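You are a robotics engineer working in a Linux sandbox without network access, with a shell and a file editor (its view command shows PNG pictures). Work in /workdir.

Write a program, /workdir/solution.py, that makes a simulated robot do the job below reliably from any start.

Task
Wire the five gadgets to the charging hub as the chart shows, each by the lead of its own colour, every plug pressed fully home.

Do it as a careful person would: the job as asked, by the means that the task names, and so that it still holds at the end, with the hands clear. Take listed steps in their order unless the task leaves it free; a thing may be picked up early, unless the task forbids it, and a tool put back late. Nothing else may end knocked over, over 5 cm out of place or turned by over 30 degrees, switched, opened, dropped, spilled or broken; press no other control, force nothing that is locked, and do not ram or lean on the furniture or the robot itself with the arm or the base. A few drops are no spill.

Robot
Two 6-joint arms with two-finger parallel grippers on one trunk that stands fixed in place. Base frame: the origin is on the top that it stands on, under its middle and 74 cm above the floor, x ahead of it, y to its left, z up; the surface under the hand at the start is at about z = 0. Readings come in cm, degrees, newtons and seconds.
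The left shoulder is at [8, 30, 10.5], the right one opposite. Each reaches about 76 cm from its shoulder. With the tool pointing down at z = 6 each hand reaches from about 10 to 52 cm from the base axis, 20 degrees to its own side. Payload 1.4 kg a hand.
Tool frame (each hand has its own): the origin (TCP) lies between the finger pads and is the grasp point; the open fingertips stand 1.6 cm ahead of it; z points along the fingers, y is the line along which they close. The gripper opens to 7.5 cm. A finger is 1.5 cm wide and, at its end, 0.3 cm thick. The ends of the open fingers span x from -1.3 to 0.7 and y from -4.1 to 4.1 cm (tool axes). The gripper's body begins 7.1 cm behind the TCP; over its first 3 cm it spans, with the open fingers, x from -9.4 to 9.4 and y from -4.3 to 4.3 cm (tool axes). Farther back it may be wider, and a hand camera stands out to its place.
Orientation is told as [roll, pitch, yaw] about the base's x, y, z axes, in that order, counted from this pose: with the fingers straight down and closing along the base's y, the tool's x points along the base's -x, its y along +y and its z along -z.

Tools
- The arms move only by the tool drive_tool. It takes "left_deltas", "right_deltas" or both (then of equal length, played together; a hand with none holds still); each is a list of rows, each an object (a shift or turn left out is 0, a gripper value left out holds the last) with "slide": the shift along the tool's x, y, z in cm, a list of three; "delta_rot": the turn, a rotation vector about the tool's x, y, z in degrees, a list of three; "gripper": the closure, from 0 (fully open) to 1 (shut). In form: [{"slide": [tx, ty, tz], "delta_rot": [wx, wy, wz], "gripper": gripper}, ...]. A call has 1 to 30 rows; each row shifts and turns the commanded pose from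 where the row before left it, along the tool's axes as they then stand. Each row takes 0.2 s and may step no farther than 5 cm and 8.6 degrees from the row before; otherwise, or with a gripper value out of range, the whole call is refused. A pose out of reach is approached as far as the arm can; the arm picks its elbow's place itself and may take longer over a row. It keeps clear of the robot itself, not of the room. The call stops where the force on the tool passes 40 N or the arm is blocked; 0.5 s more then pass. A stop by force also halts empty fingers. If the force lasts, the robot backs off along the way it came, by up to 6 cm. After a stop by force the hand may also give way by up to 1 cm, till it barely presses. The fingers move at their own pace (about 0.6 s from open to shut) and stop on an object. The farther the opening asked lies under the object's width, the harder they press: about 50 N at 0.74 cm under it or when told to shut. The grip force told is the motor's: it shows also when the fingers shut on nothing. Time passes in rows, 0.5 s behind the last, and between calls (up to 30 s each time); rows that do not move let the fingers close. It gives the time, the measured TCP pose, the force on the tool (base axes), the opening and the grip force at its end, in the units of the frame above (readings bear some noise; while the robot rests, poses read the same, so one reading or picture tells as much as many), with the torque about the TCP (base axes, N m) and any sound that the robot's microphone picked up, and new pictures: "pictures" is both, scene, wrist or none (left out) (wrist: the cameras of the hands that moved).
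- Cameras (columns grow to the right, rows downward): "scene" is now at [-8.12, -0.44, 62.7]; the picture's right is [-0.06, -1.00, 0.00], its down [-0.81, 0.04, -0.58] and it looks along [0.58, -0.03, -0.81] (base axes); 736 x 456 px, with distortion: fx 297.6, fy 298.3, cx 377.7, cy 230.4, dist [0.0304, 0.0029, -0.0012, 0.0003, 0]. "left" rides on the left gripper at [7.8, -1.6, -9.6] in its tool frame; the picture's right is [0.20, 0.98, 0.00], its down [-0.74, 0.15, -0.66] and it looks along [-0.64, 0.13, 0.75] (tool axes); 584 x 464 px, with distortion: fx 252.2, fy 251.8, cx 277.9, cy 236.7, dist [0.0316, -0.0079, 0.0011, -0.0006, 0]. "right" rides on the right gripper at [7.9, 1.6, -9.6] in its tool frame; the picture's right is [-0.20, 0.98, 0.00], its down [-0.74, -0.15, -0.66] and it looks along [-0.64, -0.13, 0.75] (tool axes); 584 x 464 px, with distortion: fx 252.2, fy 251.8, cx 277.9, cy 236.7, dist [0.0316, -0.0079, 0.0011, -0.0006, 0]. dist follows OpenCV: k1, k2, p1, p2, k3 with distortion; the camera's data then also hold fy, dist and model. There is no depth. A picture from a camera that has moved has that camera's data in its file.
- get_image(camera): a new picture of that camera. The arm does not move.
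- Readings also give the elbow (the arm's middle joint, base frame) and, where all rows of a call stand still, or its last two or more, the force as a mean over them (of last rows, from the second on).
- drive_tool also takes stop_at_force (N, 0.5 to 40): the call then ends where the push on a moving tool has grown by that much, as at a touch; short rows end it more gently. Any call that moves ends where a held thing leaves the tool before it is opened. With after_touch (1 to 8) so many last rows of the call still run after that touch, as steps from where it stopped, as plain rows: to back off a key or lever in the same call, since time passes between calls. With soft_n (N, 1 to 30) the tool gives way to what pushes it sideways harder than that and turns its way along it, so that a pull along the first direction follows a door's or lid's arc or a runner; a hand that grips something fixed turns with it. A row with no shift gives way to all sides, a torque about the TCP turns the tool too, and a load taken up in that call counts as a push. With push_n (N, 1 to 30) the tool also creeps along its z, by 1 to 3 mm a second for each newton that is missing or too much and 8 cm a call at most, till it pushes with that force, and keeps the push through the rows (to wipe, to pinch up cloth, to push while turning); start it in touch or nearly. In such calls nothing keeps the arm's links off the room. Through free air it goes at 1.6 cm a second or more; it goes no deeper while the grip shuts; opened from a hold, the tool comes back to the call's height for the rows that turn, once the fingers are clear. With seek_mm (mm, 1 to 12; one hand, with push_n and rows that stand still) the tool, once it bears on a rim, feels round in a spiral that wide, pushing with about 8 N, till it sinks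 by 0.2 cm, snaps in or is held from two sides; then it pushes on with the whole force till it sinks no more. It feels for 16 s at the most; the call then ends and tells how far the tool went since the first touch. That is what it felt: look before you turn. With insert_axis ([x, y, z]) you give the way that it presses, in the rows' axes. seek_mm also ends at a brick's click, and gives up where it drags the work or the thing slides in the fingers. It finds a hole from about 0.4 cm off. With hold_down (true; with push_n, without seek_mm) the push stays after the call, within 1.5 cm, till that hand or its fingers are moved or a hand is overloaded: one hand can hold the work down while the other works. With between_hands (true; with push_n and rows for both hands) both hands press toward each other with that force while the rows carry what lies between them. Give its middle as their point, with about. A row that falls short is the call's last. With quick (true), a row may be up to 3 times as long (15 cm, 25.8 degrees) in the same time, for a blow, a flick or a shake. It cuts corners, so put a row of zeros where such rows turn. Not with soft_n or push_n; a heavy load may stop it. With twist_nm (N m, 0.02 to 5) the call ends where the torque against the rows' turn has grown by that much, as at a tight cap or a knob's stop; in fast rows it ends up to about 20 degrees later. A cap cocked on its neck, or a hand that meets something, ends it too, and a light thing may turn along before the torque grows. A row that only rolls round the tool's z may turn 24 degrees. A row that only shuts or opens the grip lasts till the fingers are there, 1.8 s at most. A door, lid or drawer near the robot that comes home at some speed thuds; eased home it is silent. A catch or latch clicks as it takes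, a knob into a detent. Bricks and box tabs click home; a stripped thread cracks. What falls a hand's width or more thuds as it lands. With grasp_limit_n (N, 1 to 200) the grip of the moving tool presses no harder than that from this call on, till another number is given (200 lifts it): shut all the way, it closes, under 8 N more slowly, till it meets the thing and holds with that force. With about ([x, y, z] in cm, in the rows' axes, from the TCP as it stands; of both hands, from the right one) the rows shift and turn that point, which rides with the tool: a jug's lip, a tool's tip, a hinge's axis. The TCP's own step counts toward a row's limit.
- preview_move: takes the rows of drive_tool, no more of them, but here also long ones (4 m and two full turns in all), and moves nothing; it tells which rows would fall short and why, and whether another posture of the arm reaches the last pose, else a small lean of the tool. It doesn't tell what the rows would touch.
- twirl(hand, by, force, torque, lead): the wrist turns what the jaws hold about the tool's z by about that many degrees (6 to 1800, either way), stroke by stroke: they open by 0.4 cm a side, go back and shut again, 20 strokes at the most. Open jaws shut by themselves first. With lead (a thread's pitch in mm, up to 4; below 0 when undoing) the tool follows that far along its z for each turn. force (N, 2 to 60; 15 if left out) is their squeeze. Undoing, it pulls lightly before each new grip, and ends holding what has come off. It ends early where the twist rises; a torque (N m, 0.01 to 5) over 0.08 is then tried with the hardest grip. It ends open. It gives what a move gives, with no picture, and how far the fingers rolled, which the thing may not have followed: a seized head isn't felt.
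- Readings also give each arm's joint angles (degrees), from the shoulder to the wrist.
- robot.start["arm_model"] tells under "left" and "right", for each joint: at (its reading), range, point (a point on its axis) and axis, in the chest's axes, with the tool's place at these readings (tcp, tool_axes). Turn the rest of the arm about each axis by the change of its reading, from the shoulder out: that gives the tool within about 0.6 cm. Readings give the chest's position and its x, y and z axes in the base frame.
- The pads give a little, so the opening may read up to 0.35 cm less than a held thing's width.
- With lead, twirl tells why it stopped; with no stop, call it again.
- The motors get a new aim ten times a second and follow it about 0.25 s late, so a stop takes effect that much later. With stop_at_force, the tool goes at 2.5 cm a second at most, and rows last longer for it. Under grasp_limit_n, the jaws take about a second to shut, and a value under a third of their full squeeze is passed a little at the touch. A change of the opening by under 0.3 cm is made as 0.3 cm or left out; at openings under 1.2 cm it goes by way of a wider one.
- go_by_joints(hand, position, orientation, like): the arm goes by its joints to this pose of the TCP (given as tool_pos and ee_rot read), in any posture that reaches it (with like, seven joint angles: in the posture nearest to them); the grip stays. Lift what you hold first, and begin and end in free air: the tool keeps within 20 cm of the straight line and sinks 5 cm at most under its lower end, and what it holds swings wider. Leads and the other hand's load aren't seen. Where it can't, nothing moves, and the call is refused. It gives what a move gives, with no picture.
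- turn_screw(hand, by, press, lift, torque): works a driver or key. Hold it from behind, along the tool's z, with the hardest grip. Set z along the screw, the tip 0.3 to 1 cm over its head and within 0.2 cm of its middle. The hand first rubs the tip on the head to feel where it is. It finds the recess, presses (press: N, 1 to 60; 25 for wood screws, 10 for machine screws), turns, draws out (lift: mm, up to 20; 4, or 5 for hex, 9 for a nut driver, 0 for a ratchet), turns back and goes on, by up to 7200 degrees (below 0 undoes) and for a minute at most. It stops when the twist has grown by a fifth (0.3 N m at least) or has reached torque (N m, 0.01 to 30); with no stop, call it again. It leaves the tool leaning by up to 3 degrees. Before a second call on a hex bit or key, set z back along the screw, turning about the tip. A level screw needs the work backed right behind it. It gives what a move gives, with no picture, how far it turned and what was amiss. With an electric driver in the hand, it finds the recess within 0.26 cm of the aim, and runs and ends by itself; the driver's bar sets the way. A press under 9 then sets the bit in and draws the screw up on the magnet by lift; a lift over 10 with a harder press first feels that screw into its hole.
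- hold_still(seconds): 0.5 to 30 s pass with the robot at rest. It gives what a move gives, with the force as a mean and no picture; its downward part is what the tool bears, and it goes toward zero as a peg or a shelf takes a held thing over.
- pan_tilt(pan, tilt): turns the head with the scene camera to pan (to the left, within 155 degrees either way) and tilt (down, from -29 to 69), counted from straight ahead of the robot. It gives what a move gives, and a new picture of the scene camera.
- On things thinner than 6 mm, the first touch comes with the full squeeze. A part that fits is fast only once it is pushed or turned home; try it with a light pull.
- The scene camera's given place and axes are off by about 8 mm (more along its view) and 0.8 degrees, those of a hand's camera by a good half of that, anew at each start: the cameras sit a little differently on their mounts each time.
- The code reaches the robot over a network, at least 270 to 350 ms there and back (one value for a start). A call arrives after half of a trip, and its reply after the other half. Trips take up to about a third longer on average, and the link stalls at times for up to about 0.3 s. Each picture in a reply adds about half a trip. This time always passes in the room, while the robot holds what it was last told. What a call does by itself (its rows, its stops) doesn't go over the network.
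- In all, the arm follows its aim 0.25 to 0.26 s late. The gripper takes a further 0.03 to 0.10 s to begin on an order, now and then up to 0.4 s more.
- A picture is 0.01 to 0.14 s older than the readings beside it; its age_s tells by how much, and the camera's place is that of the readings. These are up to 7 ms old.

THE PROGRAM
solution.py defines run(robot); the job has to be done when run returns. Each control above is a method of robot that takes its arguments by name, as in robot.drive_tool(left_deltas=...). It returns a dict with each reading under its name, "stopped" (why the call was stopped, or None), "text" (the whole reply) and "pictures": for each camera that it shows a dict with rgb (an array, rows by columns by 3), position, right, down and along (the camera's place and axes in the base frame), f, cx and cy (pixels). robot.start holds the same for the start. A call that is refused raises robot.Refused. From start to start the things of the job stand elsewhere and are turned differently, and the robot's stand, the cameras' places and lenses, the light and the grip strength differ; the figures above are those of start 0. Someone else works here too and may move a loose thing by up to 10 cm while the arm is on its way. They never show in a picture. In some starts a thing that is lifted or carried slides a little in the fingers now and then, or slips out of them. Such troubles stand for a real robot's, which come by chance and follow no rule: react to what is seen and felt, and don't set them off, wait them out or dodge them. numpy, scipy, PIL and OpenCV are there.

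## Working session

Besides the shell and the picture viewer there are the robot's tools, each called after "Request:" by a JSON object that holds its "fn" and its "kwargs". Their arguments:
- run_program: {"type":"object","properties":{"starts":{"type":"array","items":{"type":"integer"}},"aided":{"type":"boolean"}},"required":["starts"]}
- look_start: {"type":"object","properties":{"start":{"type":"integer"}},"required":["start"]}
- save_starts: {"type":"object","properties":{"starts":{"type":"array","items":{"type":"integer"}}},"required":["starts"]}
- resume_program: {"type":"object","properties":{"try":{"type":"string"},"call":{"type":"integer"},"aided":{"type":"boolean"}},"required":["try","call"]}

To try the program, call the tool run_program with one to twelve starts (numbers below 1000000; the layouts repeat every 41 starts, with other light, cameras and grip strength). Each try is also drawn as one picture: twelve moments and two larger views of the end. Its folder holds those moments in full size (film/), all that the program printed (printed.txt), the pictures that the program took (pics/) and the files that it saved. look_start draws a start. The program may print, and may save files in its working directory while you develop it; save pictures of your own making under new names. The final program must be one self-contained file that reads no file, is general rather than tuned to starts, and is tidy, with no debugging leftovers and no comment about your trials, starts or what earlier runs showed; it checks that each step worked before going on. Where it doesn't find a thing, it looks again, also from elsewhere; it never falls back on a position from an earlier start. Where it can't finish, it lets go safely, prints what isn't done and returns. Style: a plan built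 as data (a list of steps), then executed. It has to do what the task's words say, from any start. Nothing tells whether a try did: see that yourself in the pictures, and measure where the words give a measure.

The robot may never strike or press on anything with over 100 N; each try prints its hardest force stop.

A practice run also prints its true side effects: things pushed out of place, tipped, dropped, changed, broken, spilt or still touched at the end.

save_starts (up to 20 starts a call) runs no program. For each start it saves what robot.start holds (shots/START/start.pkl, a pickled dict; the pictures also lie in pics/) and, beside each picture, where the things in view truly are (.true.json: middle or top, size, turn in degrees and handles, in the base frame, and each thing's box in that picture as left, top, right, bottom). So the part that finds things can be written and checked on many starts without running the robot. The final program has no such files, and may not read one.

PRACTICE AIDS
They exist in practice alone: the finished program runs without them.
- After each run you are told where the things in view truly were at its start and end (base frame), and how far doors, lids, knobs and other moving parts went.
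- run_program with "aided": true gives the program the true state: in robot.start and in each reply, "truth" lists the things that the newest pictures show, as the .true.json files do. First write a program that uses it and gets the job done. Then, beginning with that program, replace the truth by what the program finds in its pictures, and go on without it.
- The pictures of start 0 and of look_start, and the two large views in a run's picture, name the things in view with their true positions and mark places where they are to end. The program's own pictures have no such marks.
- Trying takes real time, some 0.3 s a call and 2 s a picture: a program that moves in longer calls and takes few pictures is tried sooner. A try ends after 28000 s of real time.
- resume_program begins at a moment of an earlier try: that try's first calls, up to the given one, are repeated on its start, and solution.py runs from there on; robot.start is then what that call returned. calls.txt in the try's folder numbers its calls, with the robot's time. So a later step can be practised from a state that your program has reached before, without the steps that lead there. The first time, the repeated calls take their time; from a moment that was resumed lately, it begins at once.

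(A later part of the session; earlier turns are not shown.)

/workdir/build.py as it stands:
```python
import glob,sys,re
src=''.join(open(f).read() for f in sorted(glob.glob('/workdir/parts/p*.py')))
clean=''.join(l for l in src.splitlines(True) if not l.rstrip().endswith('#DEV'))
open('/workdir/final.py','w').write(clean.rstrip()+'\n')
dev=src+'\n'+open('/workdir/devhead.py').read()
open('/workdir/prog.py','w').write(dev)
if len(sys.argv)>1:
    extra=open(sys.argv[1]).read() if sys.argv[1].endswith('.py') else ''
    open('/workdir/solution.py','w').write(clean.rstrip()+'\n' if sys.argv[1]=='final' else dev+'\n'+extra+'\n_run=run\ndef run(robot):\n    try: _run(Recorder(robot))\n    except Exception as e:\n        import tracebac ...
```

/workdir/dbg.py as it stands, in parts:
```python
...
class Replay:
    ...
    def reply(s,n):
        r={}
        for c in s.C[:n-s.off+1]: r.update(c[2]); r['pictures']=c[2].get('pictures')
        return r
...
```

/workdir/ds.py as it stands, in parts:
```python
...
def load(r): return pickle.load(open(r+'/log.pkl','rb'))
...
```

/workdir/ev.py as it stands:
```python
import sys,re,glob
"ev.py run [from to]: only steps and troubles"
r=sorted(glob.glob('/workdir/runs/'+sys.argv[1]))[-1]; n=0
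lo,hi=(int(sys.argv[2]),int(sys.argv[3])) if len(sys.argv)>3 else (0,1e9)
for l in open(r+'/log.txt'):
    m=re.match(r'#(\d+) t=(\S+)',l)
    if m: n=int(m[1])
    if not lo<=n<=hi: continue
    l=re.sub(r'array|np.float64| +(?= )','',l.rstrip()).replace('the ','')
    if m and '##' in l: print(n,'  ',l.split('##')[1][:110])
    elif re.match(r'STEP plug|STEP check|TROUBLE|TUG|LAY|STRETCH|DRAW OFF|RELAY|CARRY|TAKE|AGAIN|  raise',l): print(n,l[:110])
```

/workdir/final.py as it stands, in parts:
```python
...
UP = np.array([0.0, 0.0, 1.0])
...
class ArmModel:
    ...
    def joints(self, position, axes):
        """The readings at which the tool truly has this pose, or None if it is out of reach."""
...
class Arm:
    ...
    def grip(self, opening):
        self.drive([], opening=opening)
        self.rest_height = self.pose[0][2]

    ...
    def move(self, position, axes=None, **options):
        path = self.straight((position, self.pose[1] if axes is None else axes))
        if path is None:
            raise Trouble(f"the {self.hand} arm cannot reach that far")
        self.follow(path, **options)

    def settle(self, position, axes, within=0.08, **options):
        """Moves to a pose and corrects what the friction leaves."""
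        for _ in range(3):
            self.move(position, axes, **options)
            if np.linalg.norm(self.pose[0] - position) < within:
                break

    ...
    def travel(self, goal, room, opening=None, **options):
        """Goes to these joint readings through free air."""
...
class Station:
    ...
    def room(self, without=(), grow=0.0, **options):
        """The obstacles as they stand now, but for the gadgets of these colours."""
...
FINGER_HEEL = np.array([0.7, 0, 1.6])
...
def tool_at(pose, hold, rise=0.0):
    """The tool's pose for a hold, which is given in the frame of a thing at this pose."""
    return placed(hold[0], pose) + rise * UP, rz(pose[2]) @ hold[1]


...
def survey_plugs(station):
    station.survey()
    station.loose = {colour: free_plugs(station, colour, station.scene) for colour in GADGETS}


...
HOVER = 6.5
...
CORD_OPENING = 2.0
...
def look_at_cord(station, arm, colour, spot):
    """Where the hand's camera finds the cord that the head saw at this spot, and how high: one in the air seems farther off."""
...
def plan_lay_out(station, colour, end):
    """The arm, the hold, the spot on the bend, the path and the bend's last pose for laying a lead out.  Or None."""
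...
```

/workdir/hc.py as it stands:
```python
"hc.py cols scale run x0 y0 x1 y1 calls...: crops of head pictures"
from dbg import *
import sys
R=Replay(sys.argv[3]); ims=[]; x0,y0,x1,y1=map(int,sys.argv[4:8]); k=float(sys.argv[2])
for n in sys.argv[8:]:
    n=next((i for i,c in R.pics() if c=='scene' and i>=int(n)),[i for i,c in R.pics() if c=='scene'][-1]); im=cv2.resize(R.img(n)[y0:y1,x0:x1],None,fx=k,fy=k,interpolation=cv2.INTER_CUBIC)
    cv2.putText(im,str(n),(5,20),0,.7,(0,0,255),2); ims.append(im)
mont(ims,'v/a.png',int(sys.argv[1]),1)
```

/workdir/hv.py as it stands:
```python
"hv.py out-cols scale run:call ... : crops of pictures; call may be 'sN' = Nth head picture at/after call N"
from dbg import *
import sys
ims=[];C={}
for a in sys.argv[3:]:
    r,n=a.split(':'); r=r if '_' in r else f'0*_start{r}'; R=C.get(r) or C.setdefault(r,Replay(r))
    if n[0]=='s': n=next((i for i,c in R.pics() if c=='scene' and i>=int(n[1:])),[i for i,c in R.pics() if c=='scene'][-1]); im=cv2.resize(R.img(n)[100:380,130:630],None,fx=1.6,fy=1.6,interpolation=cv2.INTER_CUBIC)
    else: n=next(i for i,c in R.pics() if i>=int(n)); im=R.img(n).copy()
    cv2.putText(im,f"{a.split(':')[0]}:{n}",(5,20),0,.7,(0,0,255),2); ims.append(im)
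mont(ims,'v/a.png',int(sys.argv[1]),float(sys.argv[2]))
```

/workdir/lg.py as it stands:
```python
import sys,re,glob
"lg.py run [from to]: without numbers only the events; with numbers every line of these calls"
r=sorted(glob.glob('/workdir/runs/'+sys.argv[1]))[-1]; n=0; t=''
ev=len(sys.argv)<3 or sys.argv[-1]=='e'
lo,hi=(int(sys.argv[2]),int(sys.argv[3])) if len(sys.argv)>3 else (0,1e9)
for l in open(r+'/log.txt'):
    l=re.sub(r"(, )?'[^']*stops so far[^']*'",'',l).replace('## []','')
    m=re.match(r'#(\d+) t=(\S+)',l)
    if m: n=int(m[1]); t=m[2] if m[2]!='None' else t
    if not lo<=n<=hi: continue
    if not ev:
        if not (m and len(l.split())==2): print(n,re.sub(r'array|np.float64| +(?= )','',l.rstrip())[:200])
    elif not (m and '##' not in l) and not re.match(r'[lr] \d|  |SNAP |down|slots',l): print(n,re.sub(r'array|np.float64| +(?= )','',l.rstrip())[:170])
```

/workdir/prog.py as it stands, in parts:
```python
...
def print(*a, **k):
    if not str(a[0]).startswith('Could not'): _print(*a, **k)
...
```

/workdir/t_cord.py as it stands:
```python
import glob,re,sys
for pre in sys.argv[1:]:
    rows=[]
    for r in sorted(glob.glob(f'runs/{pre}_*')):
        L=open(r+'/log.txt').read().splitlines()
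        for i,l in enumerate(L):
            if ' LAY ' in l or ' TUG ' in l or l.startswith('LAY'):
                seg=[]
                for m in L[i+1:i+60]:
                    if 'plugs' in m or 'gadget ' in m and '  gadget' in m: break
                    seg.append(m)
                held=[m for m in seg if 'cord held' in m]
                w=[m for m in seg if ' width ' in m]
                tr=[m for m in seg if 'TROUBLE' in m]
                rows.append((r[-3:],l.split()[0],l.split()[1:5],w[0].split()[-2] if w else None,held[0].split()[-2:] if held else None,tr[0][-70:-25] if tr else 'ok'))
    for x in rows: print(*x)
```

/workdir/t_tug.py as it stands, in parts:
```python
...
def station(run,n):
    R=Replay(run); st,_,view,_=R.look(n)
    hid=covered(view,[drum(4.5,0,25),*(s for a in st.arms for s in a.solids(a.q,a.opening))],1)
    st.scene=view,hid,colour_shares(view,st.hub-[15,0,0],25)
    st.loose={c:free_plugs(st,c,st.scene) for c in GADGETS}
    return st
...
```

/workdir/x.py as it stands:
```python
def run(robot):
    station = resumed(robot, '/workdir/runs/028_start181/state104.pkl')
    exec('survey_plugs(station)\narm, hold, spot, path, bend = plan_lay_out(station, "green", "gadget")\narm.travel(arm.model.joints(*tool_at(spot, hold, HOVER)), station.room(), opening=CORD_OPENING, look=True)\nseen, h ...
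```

```bash
cd /workdir && cat dbg.py | head -60; cat > t_cord2.py <<'E'
import glob,pickle,sys
def calls(r):
    for f in sorted(glob.glob(f'runs/{r}/calls*.pkl')):
        with open(f,'rb') as h:
            while True:
                try: yield pickle.load(h)
                except EOFError: break
for r in sys.argv[1:]:
    C=[]
    for n,k,rep in calls(r):
        rep=dict(rep); rep.pop('pictures',None); C.append((n,k,rep))
    for i,(n,k,rep) in enumerate(C):
        for h in ('left','right'):
            rows=k.get(h+'_deltas')
            if rows and abs(rows[0].get('gripper',0)-(1-0.18/7.5))<1e-4:
                print(r[-3:],i,h[0],*[f"| {C[j][2][h+'_width']:.2f} {C[j][2][h+'_gripper_force']:.1f} {'STOP' if C[j][2]['stopped'] else '    '} dt={C[j][2]['t']-C[j-1][2]['t']:.1f}" for j in range(i,min(i+3,len(C)))])
E
python3 t_cord2.py 030_start183 030_start184 030_start221
```

```text
from prog import *; from ds import *; from mont import mont
import glob,os
np.set_printoptions(precision=2,suppress=True,linewidth=200)
class Replay:
    "station at a given call of a recorded run"
    def __init__(s,run):
        s.run=sorted(glob.glob('/workdir/runs/'+run))[-1]; s.C=calls(s.run)
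        s.snaps=sorted(int(re.findall(r'state(\d+)',f)[0]) for f in glob.glob(s.run+'/state*.pkl'))
        first=[int(m[1]) for l in open(s.run+'/log.txt') if (m:=re.match(r'#(\d+) ',l))][0]; s.off=first-1
    def reply(s,n):
        r={}
        for c in s.C[:n-s.off+1]: r.update(c[2]); r['pictures']=c[2].get('pictures')
        return r
    def at(s,n):
        class R: start=s.reply(n); Refused=Exception
        k=max(x for x in s.snaps if x<=n); return resumed(R,f'{s.run}/state{k}.pkl')
    def pics(s): return [(i+s.off,c) for i,x in enumerate(s.C) for c in (x[2].get('pictures') or {}) if i]
    def img(s,n):
        (c,p),=s.C[n-s.off][2]['pictures'].items(); im=p['rgb'][...,::-1]
        return np.ascontiguousarray(im if c=='scene' else im[::-1,::-1])
    def look(s,n):
        st=s.at(n); (c,p),=st.reply['pictures'].items()
        if c=='scene': return st,None,View(p,st.head.camera(p)),None
        arm=st.arms[c=='right']; return (st,arm,*arm.look())
def gray(x): return np.dstack([np.clip(x*255,0,255).astype(np.uint8)]*3)
def flip(x): return np.ascontiguousarray(x[::-1,::-1])
183 137 r | 0.29 8.8 STOP dt=1.8 | 0.29 9.2      dt=2.5 | 1.89 0.0      dt=1.2
183 149 r | 0.29 8.8 STOP dt=1.8 | 0.29 9.4      dt=2.4 | 1.89 0.0      dt=1.3
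183 161 r | 0.25 3.5 STOP dt=1.9 | 0.25 7.9      dt=2.4 | 1.85 0.0      dt=1.2
183 173 r | 0.31 11.0      dt=1.3 | 0.29 10.2      dt=1.4 | 0.29 10.0      dt=6.8
183 191 r | 0.36 1.3 STOP dt=2.0 | 1.93 0.0      dt=1.0 | 1.93 0.1      dt=1.6
183 293 r | 0.11 54.7 STOP dt=2.3 | 0.32 5.2 STOP dt=1.4 | 1.93 0.0      dt=1.0
183 306 r | 0.32 5.6 STOP dt=2.5 | 0.32 5.3      dt=1.5 | 1.94 0.1      dt=1.4
183 320 r | 0.31 11.1      dt=1.2 | 0.31 10.6      dt=1.5 | 0.31 10.4      dt=6.8
183 336 r | 0.11 57.9 STOP dt=1.7 | 0.32 5.9 STOP dt=0.8 | 1.91 0.0      dt=1.0
183 350 r | 0.32 5.0 STOP dt=2.6 | 0.32 5.9      dt=1.5 | 1.93 0.1      dt=1.1
183 364 r | 0.29 10.1 STOP dt=1.8 | 0.29 10.4      dt=1.0 | 1.89 0.0      dt=1.2
183 378 r | 0.29 12.2      dt=1.9 | 0.29 11.8      dt=1.4 | 0.29 11.5      dt=6.9
183 437 r | 0.31 9.1      dt=1.2 | 0.31 9.5      dt=1.4 | 0.31 8.6      dt=6.9
183 454 r | 0.29 11.9 STOP dt=1.8 | 0.29 11.4      dt=1.0 | 1.89 0.1      dt=1.2
183 467 r | 0.11 58.0 STOP dt=1.8 | 0.31 6.7 STOP dt=0.8 | 1.94 0.0      dt=1.2
183 481 r | 0.29 11.9      dt=1.2 | 0.29 12.0      dt=1.4 | 0.29 12.1      dt=7.0
183 546 l | 0.31 10.5 STOP dt=1.8 | 0.31 11.8      dt=1.0 | 1.89 0.0      dt=1.2
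183 560 l | 0.11 58.4 STOP dt=2.2 | 0.32 6.0 STOP dt=1.1 | 1.91 0.1      dt=1.2
183 574 l | 0.32 5.5 STOP dt=1.7 | 0.11 58.4      dt=1.5 | 1.73 0.1      dt=1.0
183 588 l | 0.34 1.5 STOP dt=2.1 | 1.91 0.1      dt=1.2 | 1.91 0.1      dt=1.6
183 600 l | 0.25 3.9 STOP dt=2.9 | 0.27 3.7 STOP dt=2.5 | 1.91 0.1      dt=1.2
183 612 r | 0.32 6.9 STOP dt=3.0 | 0.29 14.0      dt=1.6 | 1.87 0.0      dt=1.2
183 626 r | 0.32 10.0      dt=1.2 | 0.31 9.7      dt=1.6 | 0.31 9.5      dt=6.9
183 643 l | 0.32 5.5 STOP dt=2.8 | 0.32 6.1      dt=1.6 | 1.93 0.0      dt=1.0
183 655 l | 0.11 57.8 STOP dt=1.9 | 0.32 6.1 STOP dt=1.1 | 1.91 0.1      dt=1.2
183 669 l | 0.20 31.7 STOP dt=1.7 | 0.13 47.2 STOP dt=0.9 | 1.71 0.1      dt=1.2
183 683 r | 0.32 2.7 STOP dt=2.0 | 1.91 0.2      dt=1.4 | 1.91 0.1      dt=1.7
183 696 r | 0.31 8.3 STOP dt=2.0 | 0.31 8.5 STOP dt=0.9 | 1.91 0.0      dt=1.2
183 709 l | 0.25 10.7 STOP dt=1.8 | 0.31 7.7 STOP dt=1.2 | 1.87 0.1      dt=1.3
183 723 l | 0.22 8.7 STOP dt=2.2 | 0.23 9.5      dt=1.2 | 1.84 0.1      dt=1.4
183 751 r | 0.29 11.6      dt=1.9 | 0.29 11.5      dt=1.4 | 0.29 11.8      dt=6.9
183 769 l | 0.29 10.6 STOP dt=1.7 | 0.29 9.9      dt=1.2 | 1.87 0.1      dt=1.2
183 782 r | 0.16 48.4 STOP dt=2.2 | 0.29 10.4      dt=1.0 | 1.89 0.0      dt=1.2
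183 798 r | 0.32 3.5 STOP dt=1.8 | 0.13 58.2      dt=1.8 | 1.73 0.1      dt=1.2
184 188 r | 0.33 8.7      dt=1.2 | 0.30 6.9      dt=1.6 | 0.30 7.9      dt=6.9
184 205 r | 0.33 6.2 STOP dt=2.1 | 0.33 10.1 STOP dt=1.9 | 1.89 0.1      dt=1.0
184 217 r | 0.31 7.3      dt=1.2 | 0.31 8.0      dt=1.4 | 0.31 7.0      dt=6.9
184 282 r | 0.34 2.9 STOP dt=1.5 | 1.92 0.1      dt=1.2 | 1.92 0.0      dt=1.6
184 294 r | 0.31 8.2 STOP dt=1.6 | 0.31 7.9      dt=1.0 | 1.91 0.1      dt=1.3
184 307 r | 0.13 51.8 STOP dt=2.0 | 0.33 3.4 STOP dt=0.8 | 1.92 0.1      dt=1.3
184 320 r | 0.30 9.8 STOP dt=1.7 | 0.30 9.4      dt=1.0 | 1.90 0.1      dt=1.3
184 333 r | 0.31 8.8 STOP dt=1.5 | 0.31 9.4      dt=1.0 | 1.90 0.0      dt=1.2
184 346 r | 0.29 10.5 STOP dt=1.8 | 0.29 10.4      dt=1.0 | 1.89 0.1      dt=1.2
184 359 r | 0.31 7.6      dt=1.2 | 0.31 7.2      dt=1.4 | 0.31 7.0      dt=6.9
184 375 r | 0.29 11.4 STOP dt=1.7 | 0.29 11.2      dt=1.0 | 1.89 0.1      dt=1.2
184 387 r | 0.29 10.0      dt=1.7 | 0.29 10.2      dt=1.4 | 0.29 10.0      dt=6.9
184 443 r | 0.30 10.5 STOP dt=1.8 | 0.29 9.6      dt=1.1 | 1.89 0.0      dt=1.2
184 456 r | 0.31 7.5      dt=1.2 | 0.31 7.5      dt=1.6 | 0.31 7.3      dt=2.2
184 496 l | 0.30 10.3 STOP dt=1.7 | 0.30 10.2      dt=1.0 | 1.89 0.1      dt=1.2
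184 518 l | 0.29 9.4 STOP dt=1.7 | 0.29 9.0      dt=2.4 | 1.89 0.1      dt=1.2
184 530 l | 0.31 8.3      dt=1.2 | 0.31 7.7      dt=1.4 | 0.31 7.1      dt=2.2
184 545 l | 0.13 51.2 STOP dt=1.7 | 0.12 52.3 STOP dt=0.9 | 1.73 0.1      dt=1.2
184 558 l | 0.30 8.3      dt=1.8 | 0.30 7.7      dt=1.6 | 0.31 8.2      dt=6.9
184 622 r | 0.12 52.3 STOP dt=2.2 | 0.33 3.0 STOP dt=1.6 | 1.92 0.0      dt=1.0
184 635 r | 0.29 10.6 STOP dt=1.8 | 0.29 10.9      dt=1.0 | 1.89 0.1      dt=1.2
184 648 r | 0.33 8.8      dt=1.2 | 0.31 7.8      dt=1.4 | 0.31 8.1      dt=6.9
184 665 r | 0.30 9.2      dt=1.7 | 0.30 8.9      dt=1.4 | 0.30 9.0      dt=6.9
221 115 r | 0.33 7.2      dt=1.2 | 0.33 5.8      dt=1.5 | 0.33 6.6      dt=6.9
221 199 r | 0.33 7.7      dt=1.2 | 0.33 6.8      dt=1.9 | 0.30 7.1      dt=6.9
221 268 r | 0.33 6.5      dt=1.2 | 0.33 7.2      dt=1.6 | 0.30 6.7      dt=6.8
221 333 r | 0.30 5.8      dt=1.4 | 0.30 5.9      dt=1.4 | 0.30 6.1      dt=6.9
```

```bash
cd /workdir && cat res.sh; ls runs/030_start183/state* | head -20 | tr '\n' ' '; python3 ev.py 030_start183 100 140
cat > exp_grip.txt <<'E'
survey_plugs(station)
arm, hold, spot, path, bend = plan_lay_out(station, "green", "gadget")
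extra = {}
plain = station.call
def call(name, **k):
    if name == "drive_tool": k.update(extra); extra.clear()
    return plain(name, **k)
station.call = call
def rd(): return (arm.opening, station.reply[arm.hand + "_gripper_force"], bool(station.reply["stopped"]))
for rep in range(5):
    for ask, limit in ((0.18, 200), (0.04, 200), (0, 12), (0, 20), (0, 30)):
        out = []
        try:
            arm.travel(arm.model.joints(*tool_at(spot, hold, HOVER)), station.room(), opening=CORD_OPENING, look=True)
            seen, height = look_at_cord(station, arm, "green", spot)
            spot = seen
            arm.settle(*tool_at(seen, hold, 1.6), within=0.25, step=2.0)
            arm.move(*tool_at(seen, hold, -0.35), push=(0 * UP, FINGER_HEEL), step=0.7)
        except Trouble as e:
            out.append(str(e))
        extra["grasp_limit_n"] = limit
        for act in (lambda: arm.grip(ask), lambda: arm.move(*tool_at(seen, hold, 2.0), step=1.0), lambda: arm.move(*tool_at(seen, hold, 0.2), step=1.0), lambda: arm.grip(CORD_OPENING)):
            with contextlib.suppress(Trouble): act()
            out.append(rd())
        print(ask, limit, out)
E
```

```text
#!/bin/bash
# res.sh run call [code]: solution.py that goes on from a saved state
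cat > /workdir/x.py <<EOT
def run(robot):
    station = resumed(robot, '/workdir/runs/$1/state$2.pkl')
    ${3:-survey_plugs(station); print(wire(station))}
EOT
cd /workdir && python3 build.py x.py && python3 -c "import prog"
runs/030_start183/state104.pkl runs/030_start183/state128.pkl runs/030_start183/state129.pkl runs/030_start183/state143.pkl runs/030_start183/state155.pkl runs/030_start183/state167.pkl runs/030_start183/state183.pkl runs/030_start183/state196.pkl runs/030_start183/state220.pkl runs/030_start183/state241.pkl runs/030_start183/state263.pkl runs/030_start183/state287.pkl runs/030_start183/state299.pkl runs/030_start183/state312.pkl runs/030_start183/state330.pkl runs/030_start183/state342.pkl runs/030_start183/state356.pkl runs/030_start183/state370.pkl runs/030_start183/state387.pkl runs/030_start183/state409.pkl 105 CARRY white [ 42.41 -15.33 6.33] [ 47.05 -16.78 0. ] right [ 0. 0. -1.]
129 STEP plug green lead into mosquito trap
130 LAY green gadget [ 34.48 -30.95 191.16] right 20 {'gadget': ([ 35.74, -30.19, 69.48]), 'hub': ([ 31.56, -28.72
137     ['stopped in row 1 (right hand): held thing left tool; commanded pose is now measured one']
137 TROUBLE right arm stopped: stopped in row 1 (right hand): held thing left tool; commanded pose is now measured
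140 STEP plug green lead into mosquito trap
```

```bash
cd /workdir && ./res.sh 030_start183 129 "$(sed '2,$s/^/    /' exp_grip.txt)" && tail -32 solution.py | head -8
```

```text
    station = resumed(robot, '/workdir/runs/030_start183/state129.pkl')
    survey_plugs(station)
    arm, hold, spot, path, bend = plan_lay_out(station, "green", "gadget")
    extra = {}
    plain = station.call
    def call(name, **k):
        if name == "drive_tool": k.update(extra); extra.clear()
        return plain(name, **k)
```

Request:
{"fn": "resume_program", "kwargs": {"try": "runs/030_start183", "call": 129}}

```text
start 183: the program ran to its end; ended at 603 s after 181 calls; force stops 0; side effects: none; picture: runs/031_start183/film.png
truly, at the start (base frame, cm): red lead middle [16.0, 14.0, 0.2]; red wide plug middle [15.0, 27.5, 0.5], turned -5.0 degrees; red small plug middle [19.3, 27.2, 0.6], turned -5.0 degrees; blue lead middle [29.7, 17.9, 0.2]; blue wide plug middle [30.4, 28.0, 0.5], turned -17.0 degrees; blue small plug middle [34.6, 26.6, 0.5], turned -17.0 degrees; white lead middle [29.2, -12.4, 0.2]; white wide plug middle [23.9, -3.8, 0.5], turned 19.0 degrees; white small plug middle [28.1, -2.5, 0.5], turned 19.0 degrees; yellow lead middle [23.2, -41.4, 0.3]; yellow wide plug middle [22.5, -27.4, 0.5], turned -6.0 degrees; yellow small plug middle [26.9, -27.8, 0.6], turned -6.0 degrees; green lead middle [35.7, -19.6, 0.2]; green wide plug middle [34.9, -6.2, 0.5], turned 21.0 degrees; green small plug middle [39.0, -4.7, 0.5], turned 21.0 degrees; pocket radio middle [45.6, 21.2, 4.3], turned -74.0 degrees
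truly, at the end (base frame, cm): red lead middle [16.0, 14.0, 0.2]; red wide plug middle [15.0, 27.5, 0.5], turned -5.0 degrees; red small plug middle [19.3, 27.2, 0.6], turned -5.0 degrees; blue lead middle [29.7, 17.9, 0.2]; blue wide plug middle [30.4, 28.0, 0.5], turned -17.0 degrees; blue small plug middle [34.6, 26.6, 0.5], turned -17.0 degrees; white lead middle [29.2, -12.4, 0.2]; white wide plug middle [23.9, -3.8, 0.5], turned 19.0 degrees; white small plug middle [28.1, -2.5, 0.5], turned 19.0 degrees; yellow lead middle [23.2, -41.4, 0.3]; yellow wide plug middle [22.5, -27.4, 0.5], turned -6.0 degrees; yellow small plug middle [26.9, -27.8, 0.6], turned -6.0 degrees; green lead middle [35.1, -20.3, 0.2]; green wide plug middle [34.9, -6.6, 0.5], turned 14.0 degrees; green small plug middle [39.6, -5.9, 0.5], turned 21.0 degrees; emergency lantern middle [47.4, -28.3, 7.5], turned -90.0 degrees
0.18 200 [(0.27, 9.7, True), (0.27, 9.9, False), (0.27, 10.2, False), (1.94, 0.0, False)]
0.04 200 [(0.0, 50.5, False), (0.0, 50.8, False), (0.0, 50.4, False), (2.0, 0.1, False)]
0 12 [(0.27, 15.3, False), (0.27, 15.5, False), (0.27, 15.3, False), (1.96, 0.1, False)]
0 20 [(0.05, 57.8, False), (0.05, 57.8, False), (0.05, 57.5, False), (2.05, 0.0, False)]
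0 30 [(0.05, 57.7, False), (0.05, 57.4, False), (0.05, 57.3, False), (2.05, 0.0, False)]
0.18 200 [(0.29, 9.8, False), (0.29, 9.2, False), (0.29, 9.8, False), (1.98, 0.0, False)]
0.04 200 [(0.09, 58.0, False), (0.07, 57.9, False), (0.07, 58.0, False), (1.98, 0.0, False)]
0 12 [(0.29, 10.8, False), (0.29, 10.8, False), (0.29, 10.9, False), (1.98, 0.0, False)]
0 20 [(0.13, 58.3, False), (0.22, 22.5, False), (0.22, 22.3, False), (2.02, 0.1, False)]
0 30 [(0.18, 30.8, False), (0.18, 30.7, False), (0.18, 30.2, False), (1.98, 0.1, False)]
0.18 200 [(0.29, 8.9, False), (0.29, 8.6, False), (0.29, 9.1, False), (2.0, 0.1, False)]
0.04 200 [(0.0, 49.7, False), (0.0, 48.9, False), (0.0, 49.2, False), (2.0, 0.1, False)]
0 12 [(0.29, 8.1, False), (0.29, 8.4, False), (0.29, 8.2, False), (2.0, 0.0, False)]
0 20 [(0.23, 16.6, False), (0.23, 17.4, False), (0.23, 17.6, False), (2.03, 0.0, False)]
0 30 [(0.16, 28.4, False), (0.16, 27.2, False), (0.16, 27.3, False), (1.96, 0.0, False)]
0.18 200 [(0.29, 8.9, False), (0.29, 9.8, False), (0.29, 9.3, False), (1.98, 0.1, False)]
0.04 200 [(0.0, 45.8, False), (0.0, 46.1, False), (0.0, 45.5, False), (2.0, 0.1, False)]
0 12 [(0.29, 8.0, False), (0.29, 8.3, False), (0.29, 8.5, False), (2.0, 0.1, False)]
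0 20 [(0.0, 46.1, False), (0.0, 45.9, False), (0.0, 45.8, False), (2.0, 0.2, False)]
0 30 [(0.18, 33.2, False), (0.18, 34.1, False), (0.18, 33.7, False), (1.98, 0.0, False)]
0.18 200 [(0.23, 15.9, True), (0.23, 4.4, False), (0.23, 3.8, False), (2.03, 0.1, False)]
0.04 200 [(0.04, 56.0, False), (0.04, 55.9, False), (0.04, 55.2, False), (2.03, 0.1, False)]
0 12 [(0.31, 7.4, False), (0.31, 7.2, False), (0.31, 8.0, False), (2.0, 0.0, False)]
0 20 [(0.02, 54.0, False), (0.04, 54.5, False), (0.04, 54.3, False), (2.03, 0.0, False)]
0 30 [(0.13, 38.8, False), (0.11, 38.5, False), (0.13, 38.6, False), (2.02, 0.0, False)]
```

```bash
cd /workdir && python3 t_cord.py 030 | grep -v "^194" | grep -v "None None" | grep -v " ok$"; python3 lg.py 030_start194 96 136 | cut -c1-200
```

```text
185 LAY ['green', 'gadget', '[', '23.25'] None ['0.21', '59.3'] TROUBLE the fingers have not close
192 LAY ['yellow', 'gadget', '[', '25.92'] None ['0.52', '16.2'] TROUBLE the fingers have not closed
222 LAY ['green', 'gadget', '[', '36.75'] None ['0.27', '9.1'] TROUBLE the right a
96 #96 t=240.2 pan_tilt scene
96  gadget red [48.48 33.57 -0.1 ] 0.65 [-0.1 -0.28 -2.72]
96  gadget blue [47.16 21.49 0.23] 0.75 [0.28 0.08 1.25]
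96  gadget white [ 48.14 -11.93 0.43] 0.74 [ 0.25 -0.13 -3.49]
96  gadget yellow [ 47.31 -23.93 -0.22] 0.67 [ 0.22 -0.07 -0.25]
96  gadget green [ 58.5 -29.01 74.19] 0.42 [ 1.7 -2.52 -97.65]
96  plugs red [([32.2, 38.6, 88.0], 1.0, 1.88), ([36.7, 38.3, 85.4], 1.0, 1.53)]
96  plugs blue [([30.8, 27.0, 79.3], 1.0, 2.05), ([35.2, 26.0, 76.3], 1.0, 1.66)]
96  plugs white [([19.5, 2.4, 67.8], 1.0, 2.12), ([23.5, 0.5, 65.3], 1.0, 1.79)]
96  plugs yellow [([27.4, -24.1, 80.3], 1.0, 1.65), ([22.9, -23.4, 78.4], 1.0, 2.06), ([19.3, -45.1, -83.3], -0.21, 0.73)]
96  plugs green [([28.2, -6.2, 94.1], 1.0, 1.86), ([32.6, -6.0, 93.0], 1.0, 1.49)]
96 slots {'blue': ([47.16, 21.48, 0. ]), 'red': ([48.41, 33.58, 0. ]), 'white': ([ 48.16, -11.94, 0. ]), 'yellow': ([ 47.31, -23.92, 0. ]), 'green': ([ 47.01, -34.36, 0. ])}
96 CARRY green [ 60.19 -31.53 66.54] [ 43.01 -34.36 0. ] right [ 0.78 -0.45 -0.42]
97 r 10 [ 32.67 -30.09 30.94] [ 0.3 0.1 1. 0.4 0.5 -0.3] [ 0.5 -0.2 0.4] 5.1
98 #98 t=252.9 right
98 r 9 [ 54.16 -35.88 10.16] [-0.2 0.9 -0.1 -0.2 -0.5 -0.1] [-0.4 0.7 2. ] 7.5
98 check_gadget green [ 0.63 -0.2 ] 0.72 11433
99 r 4 [ 57.22 -33.93 8.15] [ 0.3 0.8 -1. -0.4 0.5 0.4] [-2.7 -0.3 -0.7] 7.5
100 r 1 [ 57.64 -34.38 8.84] [-0. 0.3 -0.4 -0.3 -0.4 -0.1] [-1.4 1.2 -1.4] 7.5
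101 r 1 [ 57.64 -34.13 8.8 ] [0.4 0.3 0.3 0.1 0.6 0.2] [ 0.8 -1.2 0.8] 7.5
102 r 4 [ 59.6 -32.41 7.26] [ 0.2 1. -0.7 -0.5 0.2 0.4] [-3.2 0.8 0.6] 7.5
103 r 1 [ 59.59 -32.36 7.28] [ 0.2 1. -0.7 -0.5 0.4 0.5] [-1.7 -0.5 0.9] 6.64
103 gadget width 6.64 [-0.14 0.18 -0.12]
104 r 7 [ 59.35 -32.56 7.81] [-0.1 -2.4 -1.9 -2.6 -1.7 0.5] [-0.8 0.6 -5.8] 6.64
104 weight 4.174064340987182 [-0.38 -0.02 0.41]
105 r 2 [ 59.55 -32.32 8.3 ] [ 0. -2.5 -2. -4.3 -2.2 0.2] [-0.5 -0.6 -5.5] 6.64
105 weight 5.685491147972136 [-0.18 0.22 0.9 ]
106 r 2 [ 59.92 -32.53 9.26] [-0.2 -2.5 -2.2 -4.5 -2.4 -0.2] [-0.4 0.2 -5.8] 6.64
106 weight 5.832328035713905 [0.19 0.01 1.86]
107 r 30 [ 41.99 -34.67 14.39] [ 0.3 -1.5 -0.7 -4.9 1.1 0.5] [ 2.8 -0.9 -3.6] 6.64
108 r 9 [ 42.73 -33.83 9.96] [-0.1 -0.5 -1.6 -5.4 1.2 0.1] [-1.6 -0.1 -3.7] 6.64
109 r 13 [ 42.14 -33.73 7.23] [ 0. 0.7 0.4 -1.1 0.3 0.2] [-2.4 0. 1.6] 6.64
110 r 1 [ 42.19 -33.72 7.28] [ 0. 0.7 0.4 -0.9 0.3 0.2] [-0.5 0.3 2. ] 7.5
111 r 3 [ 39.95 -32.51 8.71] [ 0.3 -0.6 0.6 0.3 0.4 0.5] [ 1.8 0.1 -0.5] 7.5
112 r 3 [ 36.71 -30.69 10.67] [ 0.4 -0. -0.2 0. 0.5 0.3] [1.9 0.5 0.3] 7.5
112 PUSH green [ 43.01 -34.36 0. ] [ 47.01 -34.36 0. ] right
113 #113 t=285.5 right
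113 r 13 [ 33.55 -34.32 8.07] [-0. -0.2 1. -1.2 -0.2 -0.1] [0.4 0.5 0.5] 6.01
113 check_gadget green [ 0.44 -0.22] 0.71 13397
114 r 2 [ 34.56 -34.38 2.79] [ 0.4 0.6 0.9 -0.9 0.5 0.4] [ 0. -1. 0.4] 6.01
115 r 11 [ 39.57 -34.27 2.01] [ 0.4 0.7 -1.1 -2. 0.3 0.5] [-2.4 0.2 0.2] 6.01
116 r 20 [ 41.16 -34.2 3.22] [ 0.1 -0.9 -2.4 -9.4 -0.9 0.4] [-8. 0.6 -1.4] 6.01
116 pushed [0.61 0.16 0.31] 8.120633368325972
117 r 4 [ 35.45 -34.28 6.69] [-0.1 -0.4 -0.5 0.2 -0.2 -0.4] [ 0.6 0.9 -1. ] 6.01
118 r 6 [ 32.36 -30.19 30.18] [ 0.4 0.2 -0.2 -0.1 0.5 0.5] [-1.8 -1.1 -2.8] 6.01
119 #119 t=299.5 go_by_joints
120 r 10 [ 26.96 -30.45 60.85] [-0.2 -0.1 -0.4 -0.7 -0.8 0.7] [-0.3 0.4 -0.4] 6.01
120 SNAP 120
121 #121 t=303.6 pan_tilt scene
121  gadget red [48.48 33.58 0.14] 0.65 [-0.08 -0.26 -3.13]
121  gadget blue [47.17 21.49 0.18] 0.75 [0.28 0.1 1.23]
121  gadget white [ 48.14 -11.93 0.47] 0.74 [ 0.25 -0.14 -3.17]
121  gadget yellow [ 47.33 -23.92 -0.19] 0.71 [-0.12 -0.09 4.48]
121  gadget green [ 48.22 -33.17 -5.39] 0.48 [-1.1 -1.19 7.93]
121  plugs red [([32.2, 38.6, 88.0], 1.0, 1.9), ([36.7, 38.3, 84.1], 1.0, 1.52)]
121  plugs blue [([30.8, 27.0, 79.4], 1.0, 2.05), ([35.2, 26.0, 76.1], 1.0, 1.66)]
121  plugs white [([19.5, 2.4, 67.8], 1.0, 2.12), ([23.5, 0.5, 65.3], 1.0, 1.78), ([16.3, -4.1, 70.1], -0.3, 0.83)]
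121  plugs yellow [([27.4, -24.1, 82.0], 1.0, 1.64), ([23.0, -23.4, 77.6], 1.0, 2.08), ([19.3, -45.1, -84.0], -0.2, 0.76)]
121  plugs green [([28.1, -6.2, 94.4], 1.0, 1.87), ([32.6, -6.0, 92.7], 1.0, 1.5), ([48.4, -42.0, -39.8], 1.0, 1.12), ([46.6, -40.4, -31.8], 0.73, 0.84)]
121 slots {'blue': ([47.16, 21.48, 0. ]), 'red': ([48.41, 33.58, 0. ]), 'white': ([ 48.16, -11.95, 0. ]), 'yellow': ([ 47.31, -23.91, 0. ]), 'green': ([ 47.01, -33.11, 0. ])}
121 CARRY green [ 48.22 -33.17 -5.39] [ 46.01 -33.11 0. ] right [ 0.88 0.23 -0.42]
122 r 10 [ 32.49 -29.98 30.82] [-0.2 0.5 0.5 0.4 0. -0.7] [ 0.3 -0.9 1.2] 6.01
123 #123 t=315.1 right
123 r 8 [ 39.03 -34.72 10.94] [-0.1 1. 0.2 -0.7 -0.5 -0.5] [-0.9 -0.5 1.8] 7.5
123 check_gadget green [-0.39 -1.39] 0.76 20085
124 r 5 [ 44.39 -33.97 8.48] [ 0.5 1. -0.8 -1.1 0.1 0.6] [-2.7 0.2 0.6] 7.5
125 r 1 [ 44.54 -33.9 8.41] [ 0.5 0.7 -0.8 -0.8 -0.9 0.3] [-2.3 -0.5 -0.5] 7.5
126 r 1 [ 44.54 -33.98 8.48] [ 0.4 -0.5 -0.7 -0.1 -1.1 -0.3] [-1.1 0.1 -1.4] 7.5
127 r 4 [ 47.51 -33.54 7.7 ] [ 0.6 0.7 -0.7 -0. -0.7 0.3] [-3.4 -1.1 0. ] 7.5
128 r 1 [ 47.49 -33.54 7.67] [ 0.6 0.7 -0.7 -0.1 -0.7 0.3] [-1.8 -0.6 0.3] 7.35
128 gadget width 7.35 [ 0.23 -0.21 0.27]
128  raise the mosquito trap was missed
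128 TROUBLE the mosquito trap was missed
129 r 1 [ 47.48 -33.58 7.67] [ 0.4 0.1 -0.2 -0.2 -0.7 -0. ] [-0.6 0.4 -1. ] 7.35
130 r 1 [ 47.52 -33.55 7.77] [ 0.3 0.2 -0.2 -0.1 -0.8 0.1] [0.2 0.2 0.2] 7.5
131 r 4 [ 46.19 -33.06 11.72] [-0. -2. -1.7 -4. -0.9 -0. ] [-0.2 -0.3 -5.2] 7.5
131 STEP stand the gadgets against the rail
132 r 7 [ 31.63 -30.14 28.15] [ 0.1 -0.6 -2.5 -2.1 0.2 0.4] [-0.9 -0.1 -6.9] 7.5
133 #133 t=330.0 go_by_joints
134 r 10 [ 28.3 -30.31 57.6 ] [ 1.1 -0.8 -1.1 -6.9 1.1 -0.1] [-0.8 1.7 -2.4] 7.5
134 SNAP 134
135 #135 t=334.2 pan_tilt scene
135  gadget red [48.48 33.58 0.05] 0.65 [-0.09 -0.25 -2.99]
135  gadget blue [47.17 21.5 0.34] 0.75 [0.28 0.1 1.12]
135  gadget white [ 48.14 -11.93 0.41] 0.74 [ 0.25 -0.11 -3.06]
135  gadget yellow [ 47.12 -23.63 -2.63] 0.72 [ 0.05 -0.05 1.97]
135  gadget green [ 68.29 -17.39 -1.03] 0.17 [ 0.96 2.88 13.97]
135  plugs red [([32.2, 38.6, 88.1], 1.0, 1.89), ([36.6, 38.3, 85.6], 1.0, 1.53)]
135  plugs blue [([30.8, 27.0, 79.2], 1.0, 2.05), ([35.2, 26.0, 76.5], 1.0, 1.66)]
135  plugs white [([19.5, 2.4, 67.6], 1.0, 2.13), ([23.5, 0.5, 64.1], 1.0, 1.81), ([16.0, -5.0, 70.0], -0.28, 0.84)]
135  plugs yellow [([27.4, -24.2, 81.1], 1.0, 1.63), ([23.0, -23.4, 76.8], 1.0, 2.08), ([19.3, -44.9, -85.5], -0.19, 0.76)]
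135  plugs green [([28.2, -6.2, 92.9], 1.0, 1.89), ([32.6, -6.0, 93.0], 1.0, 1.5)]
135 slots {'blue': ([47.16, 21.48, 0. ]), 'red': ([48.41, 33.57, 0. ]), 'white': ([ 48.16, -11.95, 0. ]), 'yellow': ([ 47.31, -23.5 , 0. ]), 'green': ([ 47.01, -32.7 , 0. ])}
135  raise the gadgets do not stand against the rail
135 TROUBLE the gadgets do not stand against the rail
135 STEP stand the gadgets against the rail
135 SNAP 135
136 #136 t=340.2 pan_tilt scene
136  gadget red [48.48 33.58 0.09] 0.65 [-0.1 -0.31 -2.99]
136  gadget blue [47.17 21.5 0.41] 0.75 [0.26 0.09 1.29]
136  gadget white [ 48.15 -11.93 0.39] 0.74 [ 0.24 -0.11 -3.03]
136  gadget yellow [ 47.12 -23.64 -2.81] 0.71 [ 0.05 -0.04 2.03]
136  gadget green [ 68.22 -14.2 -22.03] 0.23 [ 1.21 0.81 18.48]
136  plugs red [([32.2, 38.6, 87.9], 1.0, 1.88), ([36.6, 38.2, 85.9], 1.0, 1.5)]
136  plugs blue [([30.8, 27.0, 79.7], 1.0, 2.05), ([35.2, 26.0, 76.7], 1.0, 1.66)]
136  plugs white [([19.5, 2.4, 68.0], 1.0, 2.14), ([23.5, 0.5, 64.3], 1.0, 1.79)]
136  plugs yellow [([27.4, -24.1, 81.1], 1.0, 1.62), ([23.0, -23.4, 77.7], 1.0, 2.08), ([19.3, -44.9, -86.2], -0.19, 0.75)]
136  plugs green [([28.2, -6.2, 92.9], 1.0, 1.9), ([32.6, -6.0, 93.0], 1.0, 1.51)]
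136 slots {'blue': ([47.16, 21.48, 0. ]), 'red': ([48.41, 33.57, 0. ]), 'white': ([ 48.16, -11.95, 0. ]), 'yellow': ([ 47.31, -23.5 , 0. ]), 'green': ([ 47.01, -32.7 , 0. ])}
136  raise the gadgets do not stand against the rail
136 TROUBLE the gadgets do not stand against the rail
136 STEP plug the red lead into the pocket radio
136 SNAP 136
```

```bash
cd /workdir && python3 hv.py 3 0.9 030_start194:98 030_start194:113 030_start194:123 && cp v/a.png v/b.png; python3 hc.py 3 3 030_start194 480 100 680 260 96 121 135; grep -n "GADGETS = " -B12 -A 22 parts/p3_things.py
```

```text
58-SOCKET_MARKS = {"wide": (("box", 1.5, 0.75, 0.5), ("box", 1.32, 0.57, 0.0)),
59-                "flat": (("box", 1.1, 0.5, 0.4), ("box", 0.88, 0.32, -0.7)),
60-                "round": (("dot", 0.8, 0.8, 0.4), ("dot", 0.58, 0.58, -0.7))}
61-PLUGS = {"wide": PlugShape(1.8, 1.0, 2.7, 0.9, 1.2),
62-         "flat": PlugShape(1.4, 0.9, 2.7, 0.7, 0.8),
63-         "round": PlugShape(1.2, 1.1, 2.7, 1.0, 0.55)}
64-HUB = Body("hub", 7.8, 19.6, 5.8, (block(-3.9, 3.9, 19.6, 0, 5.8),), "wide",
65-           tuple((str(n), y, 4.8, 0.6 if n == 1 else 0.95, 1.65, 1) for n, y in PORT_OFFSETS.items()),
66-           tuple(PORT_OFFSETS.values()))
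67-HUB_TOP = Face((0, 0, HUB.height), (1, 0, 0), HUB.width,
68-               (("USB CHARGING HUB  60 W", 0, 2.4, 13.7, 0.8, 0.8),
69-                *((str(n), y, -1.7, 1.0 if n == 1 else 1.5, 2.8, 1) for n, y in PORT_OFFSETS.items())))
70:GADGETS = {
71-    "red": Body("pocket radio", 6.0, 11.0, 8.5, (block(-3, 3, 11, 0, 7.5),), "round",
72-                (("RADIO", 0, 4.68, 4.83, 1.12, 1), ("5V IN", 0, 1.17, 2.4, 0.75, 1), ("box", 0, 6.47, 9.28, 1.0, 0.8),
73-                 *(("box", y, 1.2 + 0.5 * k, 2.4, 0.18, -0.6) for y in (-3.5, 3.5) for k in range(7))), cord=46),
74-    "blue": Body("battery pack", 8.5, 7.2, 13.8, (block(-4.25, 4.25, 7.2, 0, 11.2),), "flat",
75-                 (("BATTERY", 0, 4.68, 5.55, 0.92, 1), ("5V IN", 0, 1.17, 2.4, 0.75, 1), ("40000 mAh", 0, 8.17, 4.2, 0.62, 0.7)),
76-                 cord=32),
77-    "white": Body("wifi router", 6.5, 8.0, 14.5, (block(-3.25, 3.25, 8, 0, 9.7),), "flat",
78-                  (("ROUTER", 0, 4.67, 6.08, 1.08, -1), ("5V IN", 0, 1.17, 2.4, 0.75, -0.7), ("WIFI", 0, 6.67, 2.62, 0.92, -0.7),
79-                   *(("dot", y, 8.02, 0.43, 0.43, -0.8) for y in (1.53, 0.42, -0.71, -1.83))), cord=32),
80-    "yellow": Body("emergency lantern", 8.2, 8.2, 15.0, (block(-4.1, 4.1, 8.2, 0, 5.8), drum(3.9, 13.2, 14.4)), "round",
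81-                   (("LANTERN", 0, 4.66, 6.25, 0.92, -1), ("5V IN", 0, 1.17, 2.4, 0.75, -0.7)), cord=48),
82-    "green": Body("mosquito trap", 8.8, 8.8, 13.5, (block(-4.4, 4.4, 8.8, 0, 5.8), drum(3.9, 11.7, 12.9)), "flat",
83-                  (("TRAP", 0, 4.67, 4.35, 1.15, 1), ("5V IN", 0, 1.17, 2.4, 0.75, 1)), cord=52)}
84-
85-WOOD = np.array([0.8, 0.56])  # the table's green and blue as shares of its red
86-# Colours as multiples of the table's own colour, which cancels the light and the camera's cast.
87-TINTS = {"red": (0.8, 0.33, 0.44), "blue": (0.28, 0.55, 1.35), "green": (0.45, 1.05, 0.97),
88-         "yellow": (1.3, 1.3, 0.55), "white": (1.2, 1.42, 1.92)}
89-# The share of its colour that a thin cord keeps in a head view.
90-CORD_LEVELS = {"red": 0.25, "blue": 0.35, "green": 0.25, "yellow": 0.45, "white": 0.6}
91-
92-
```

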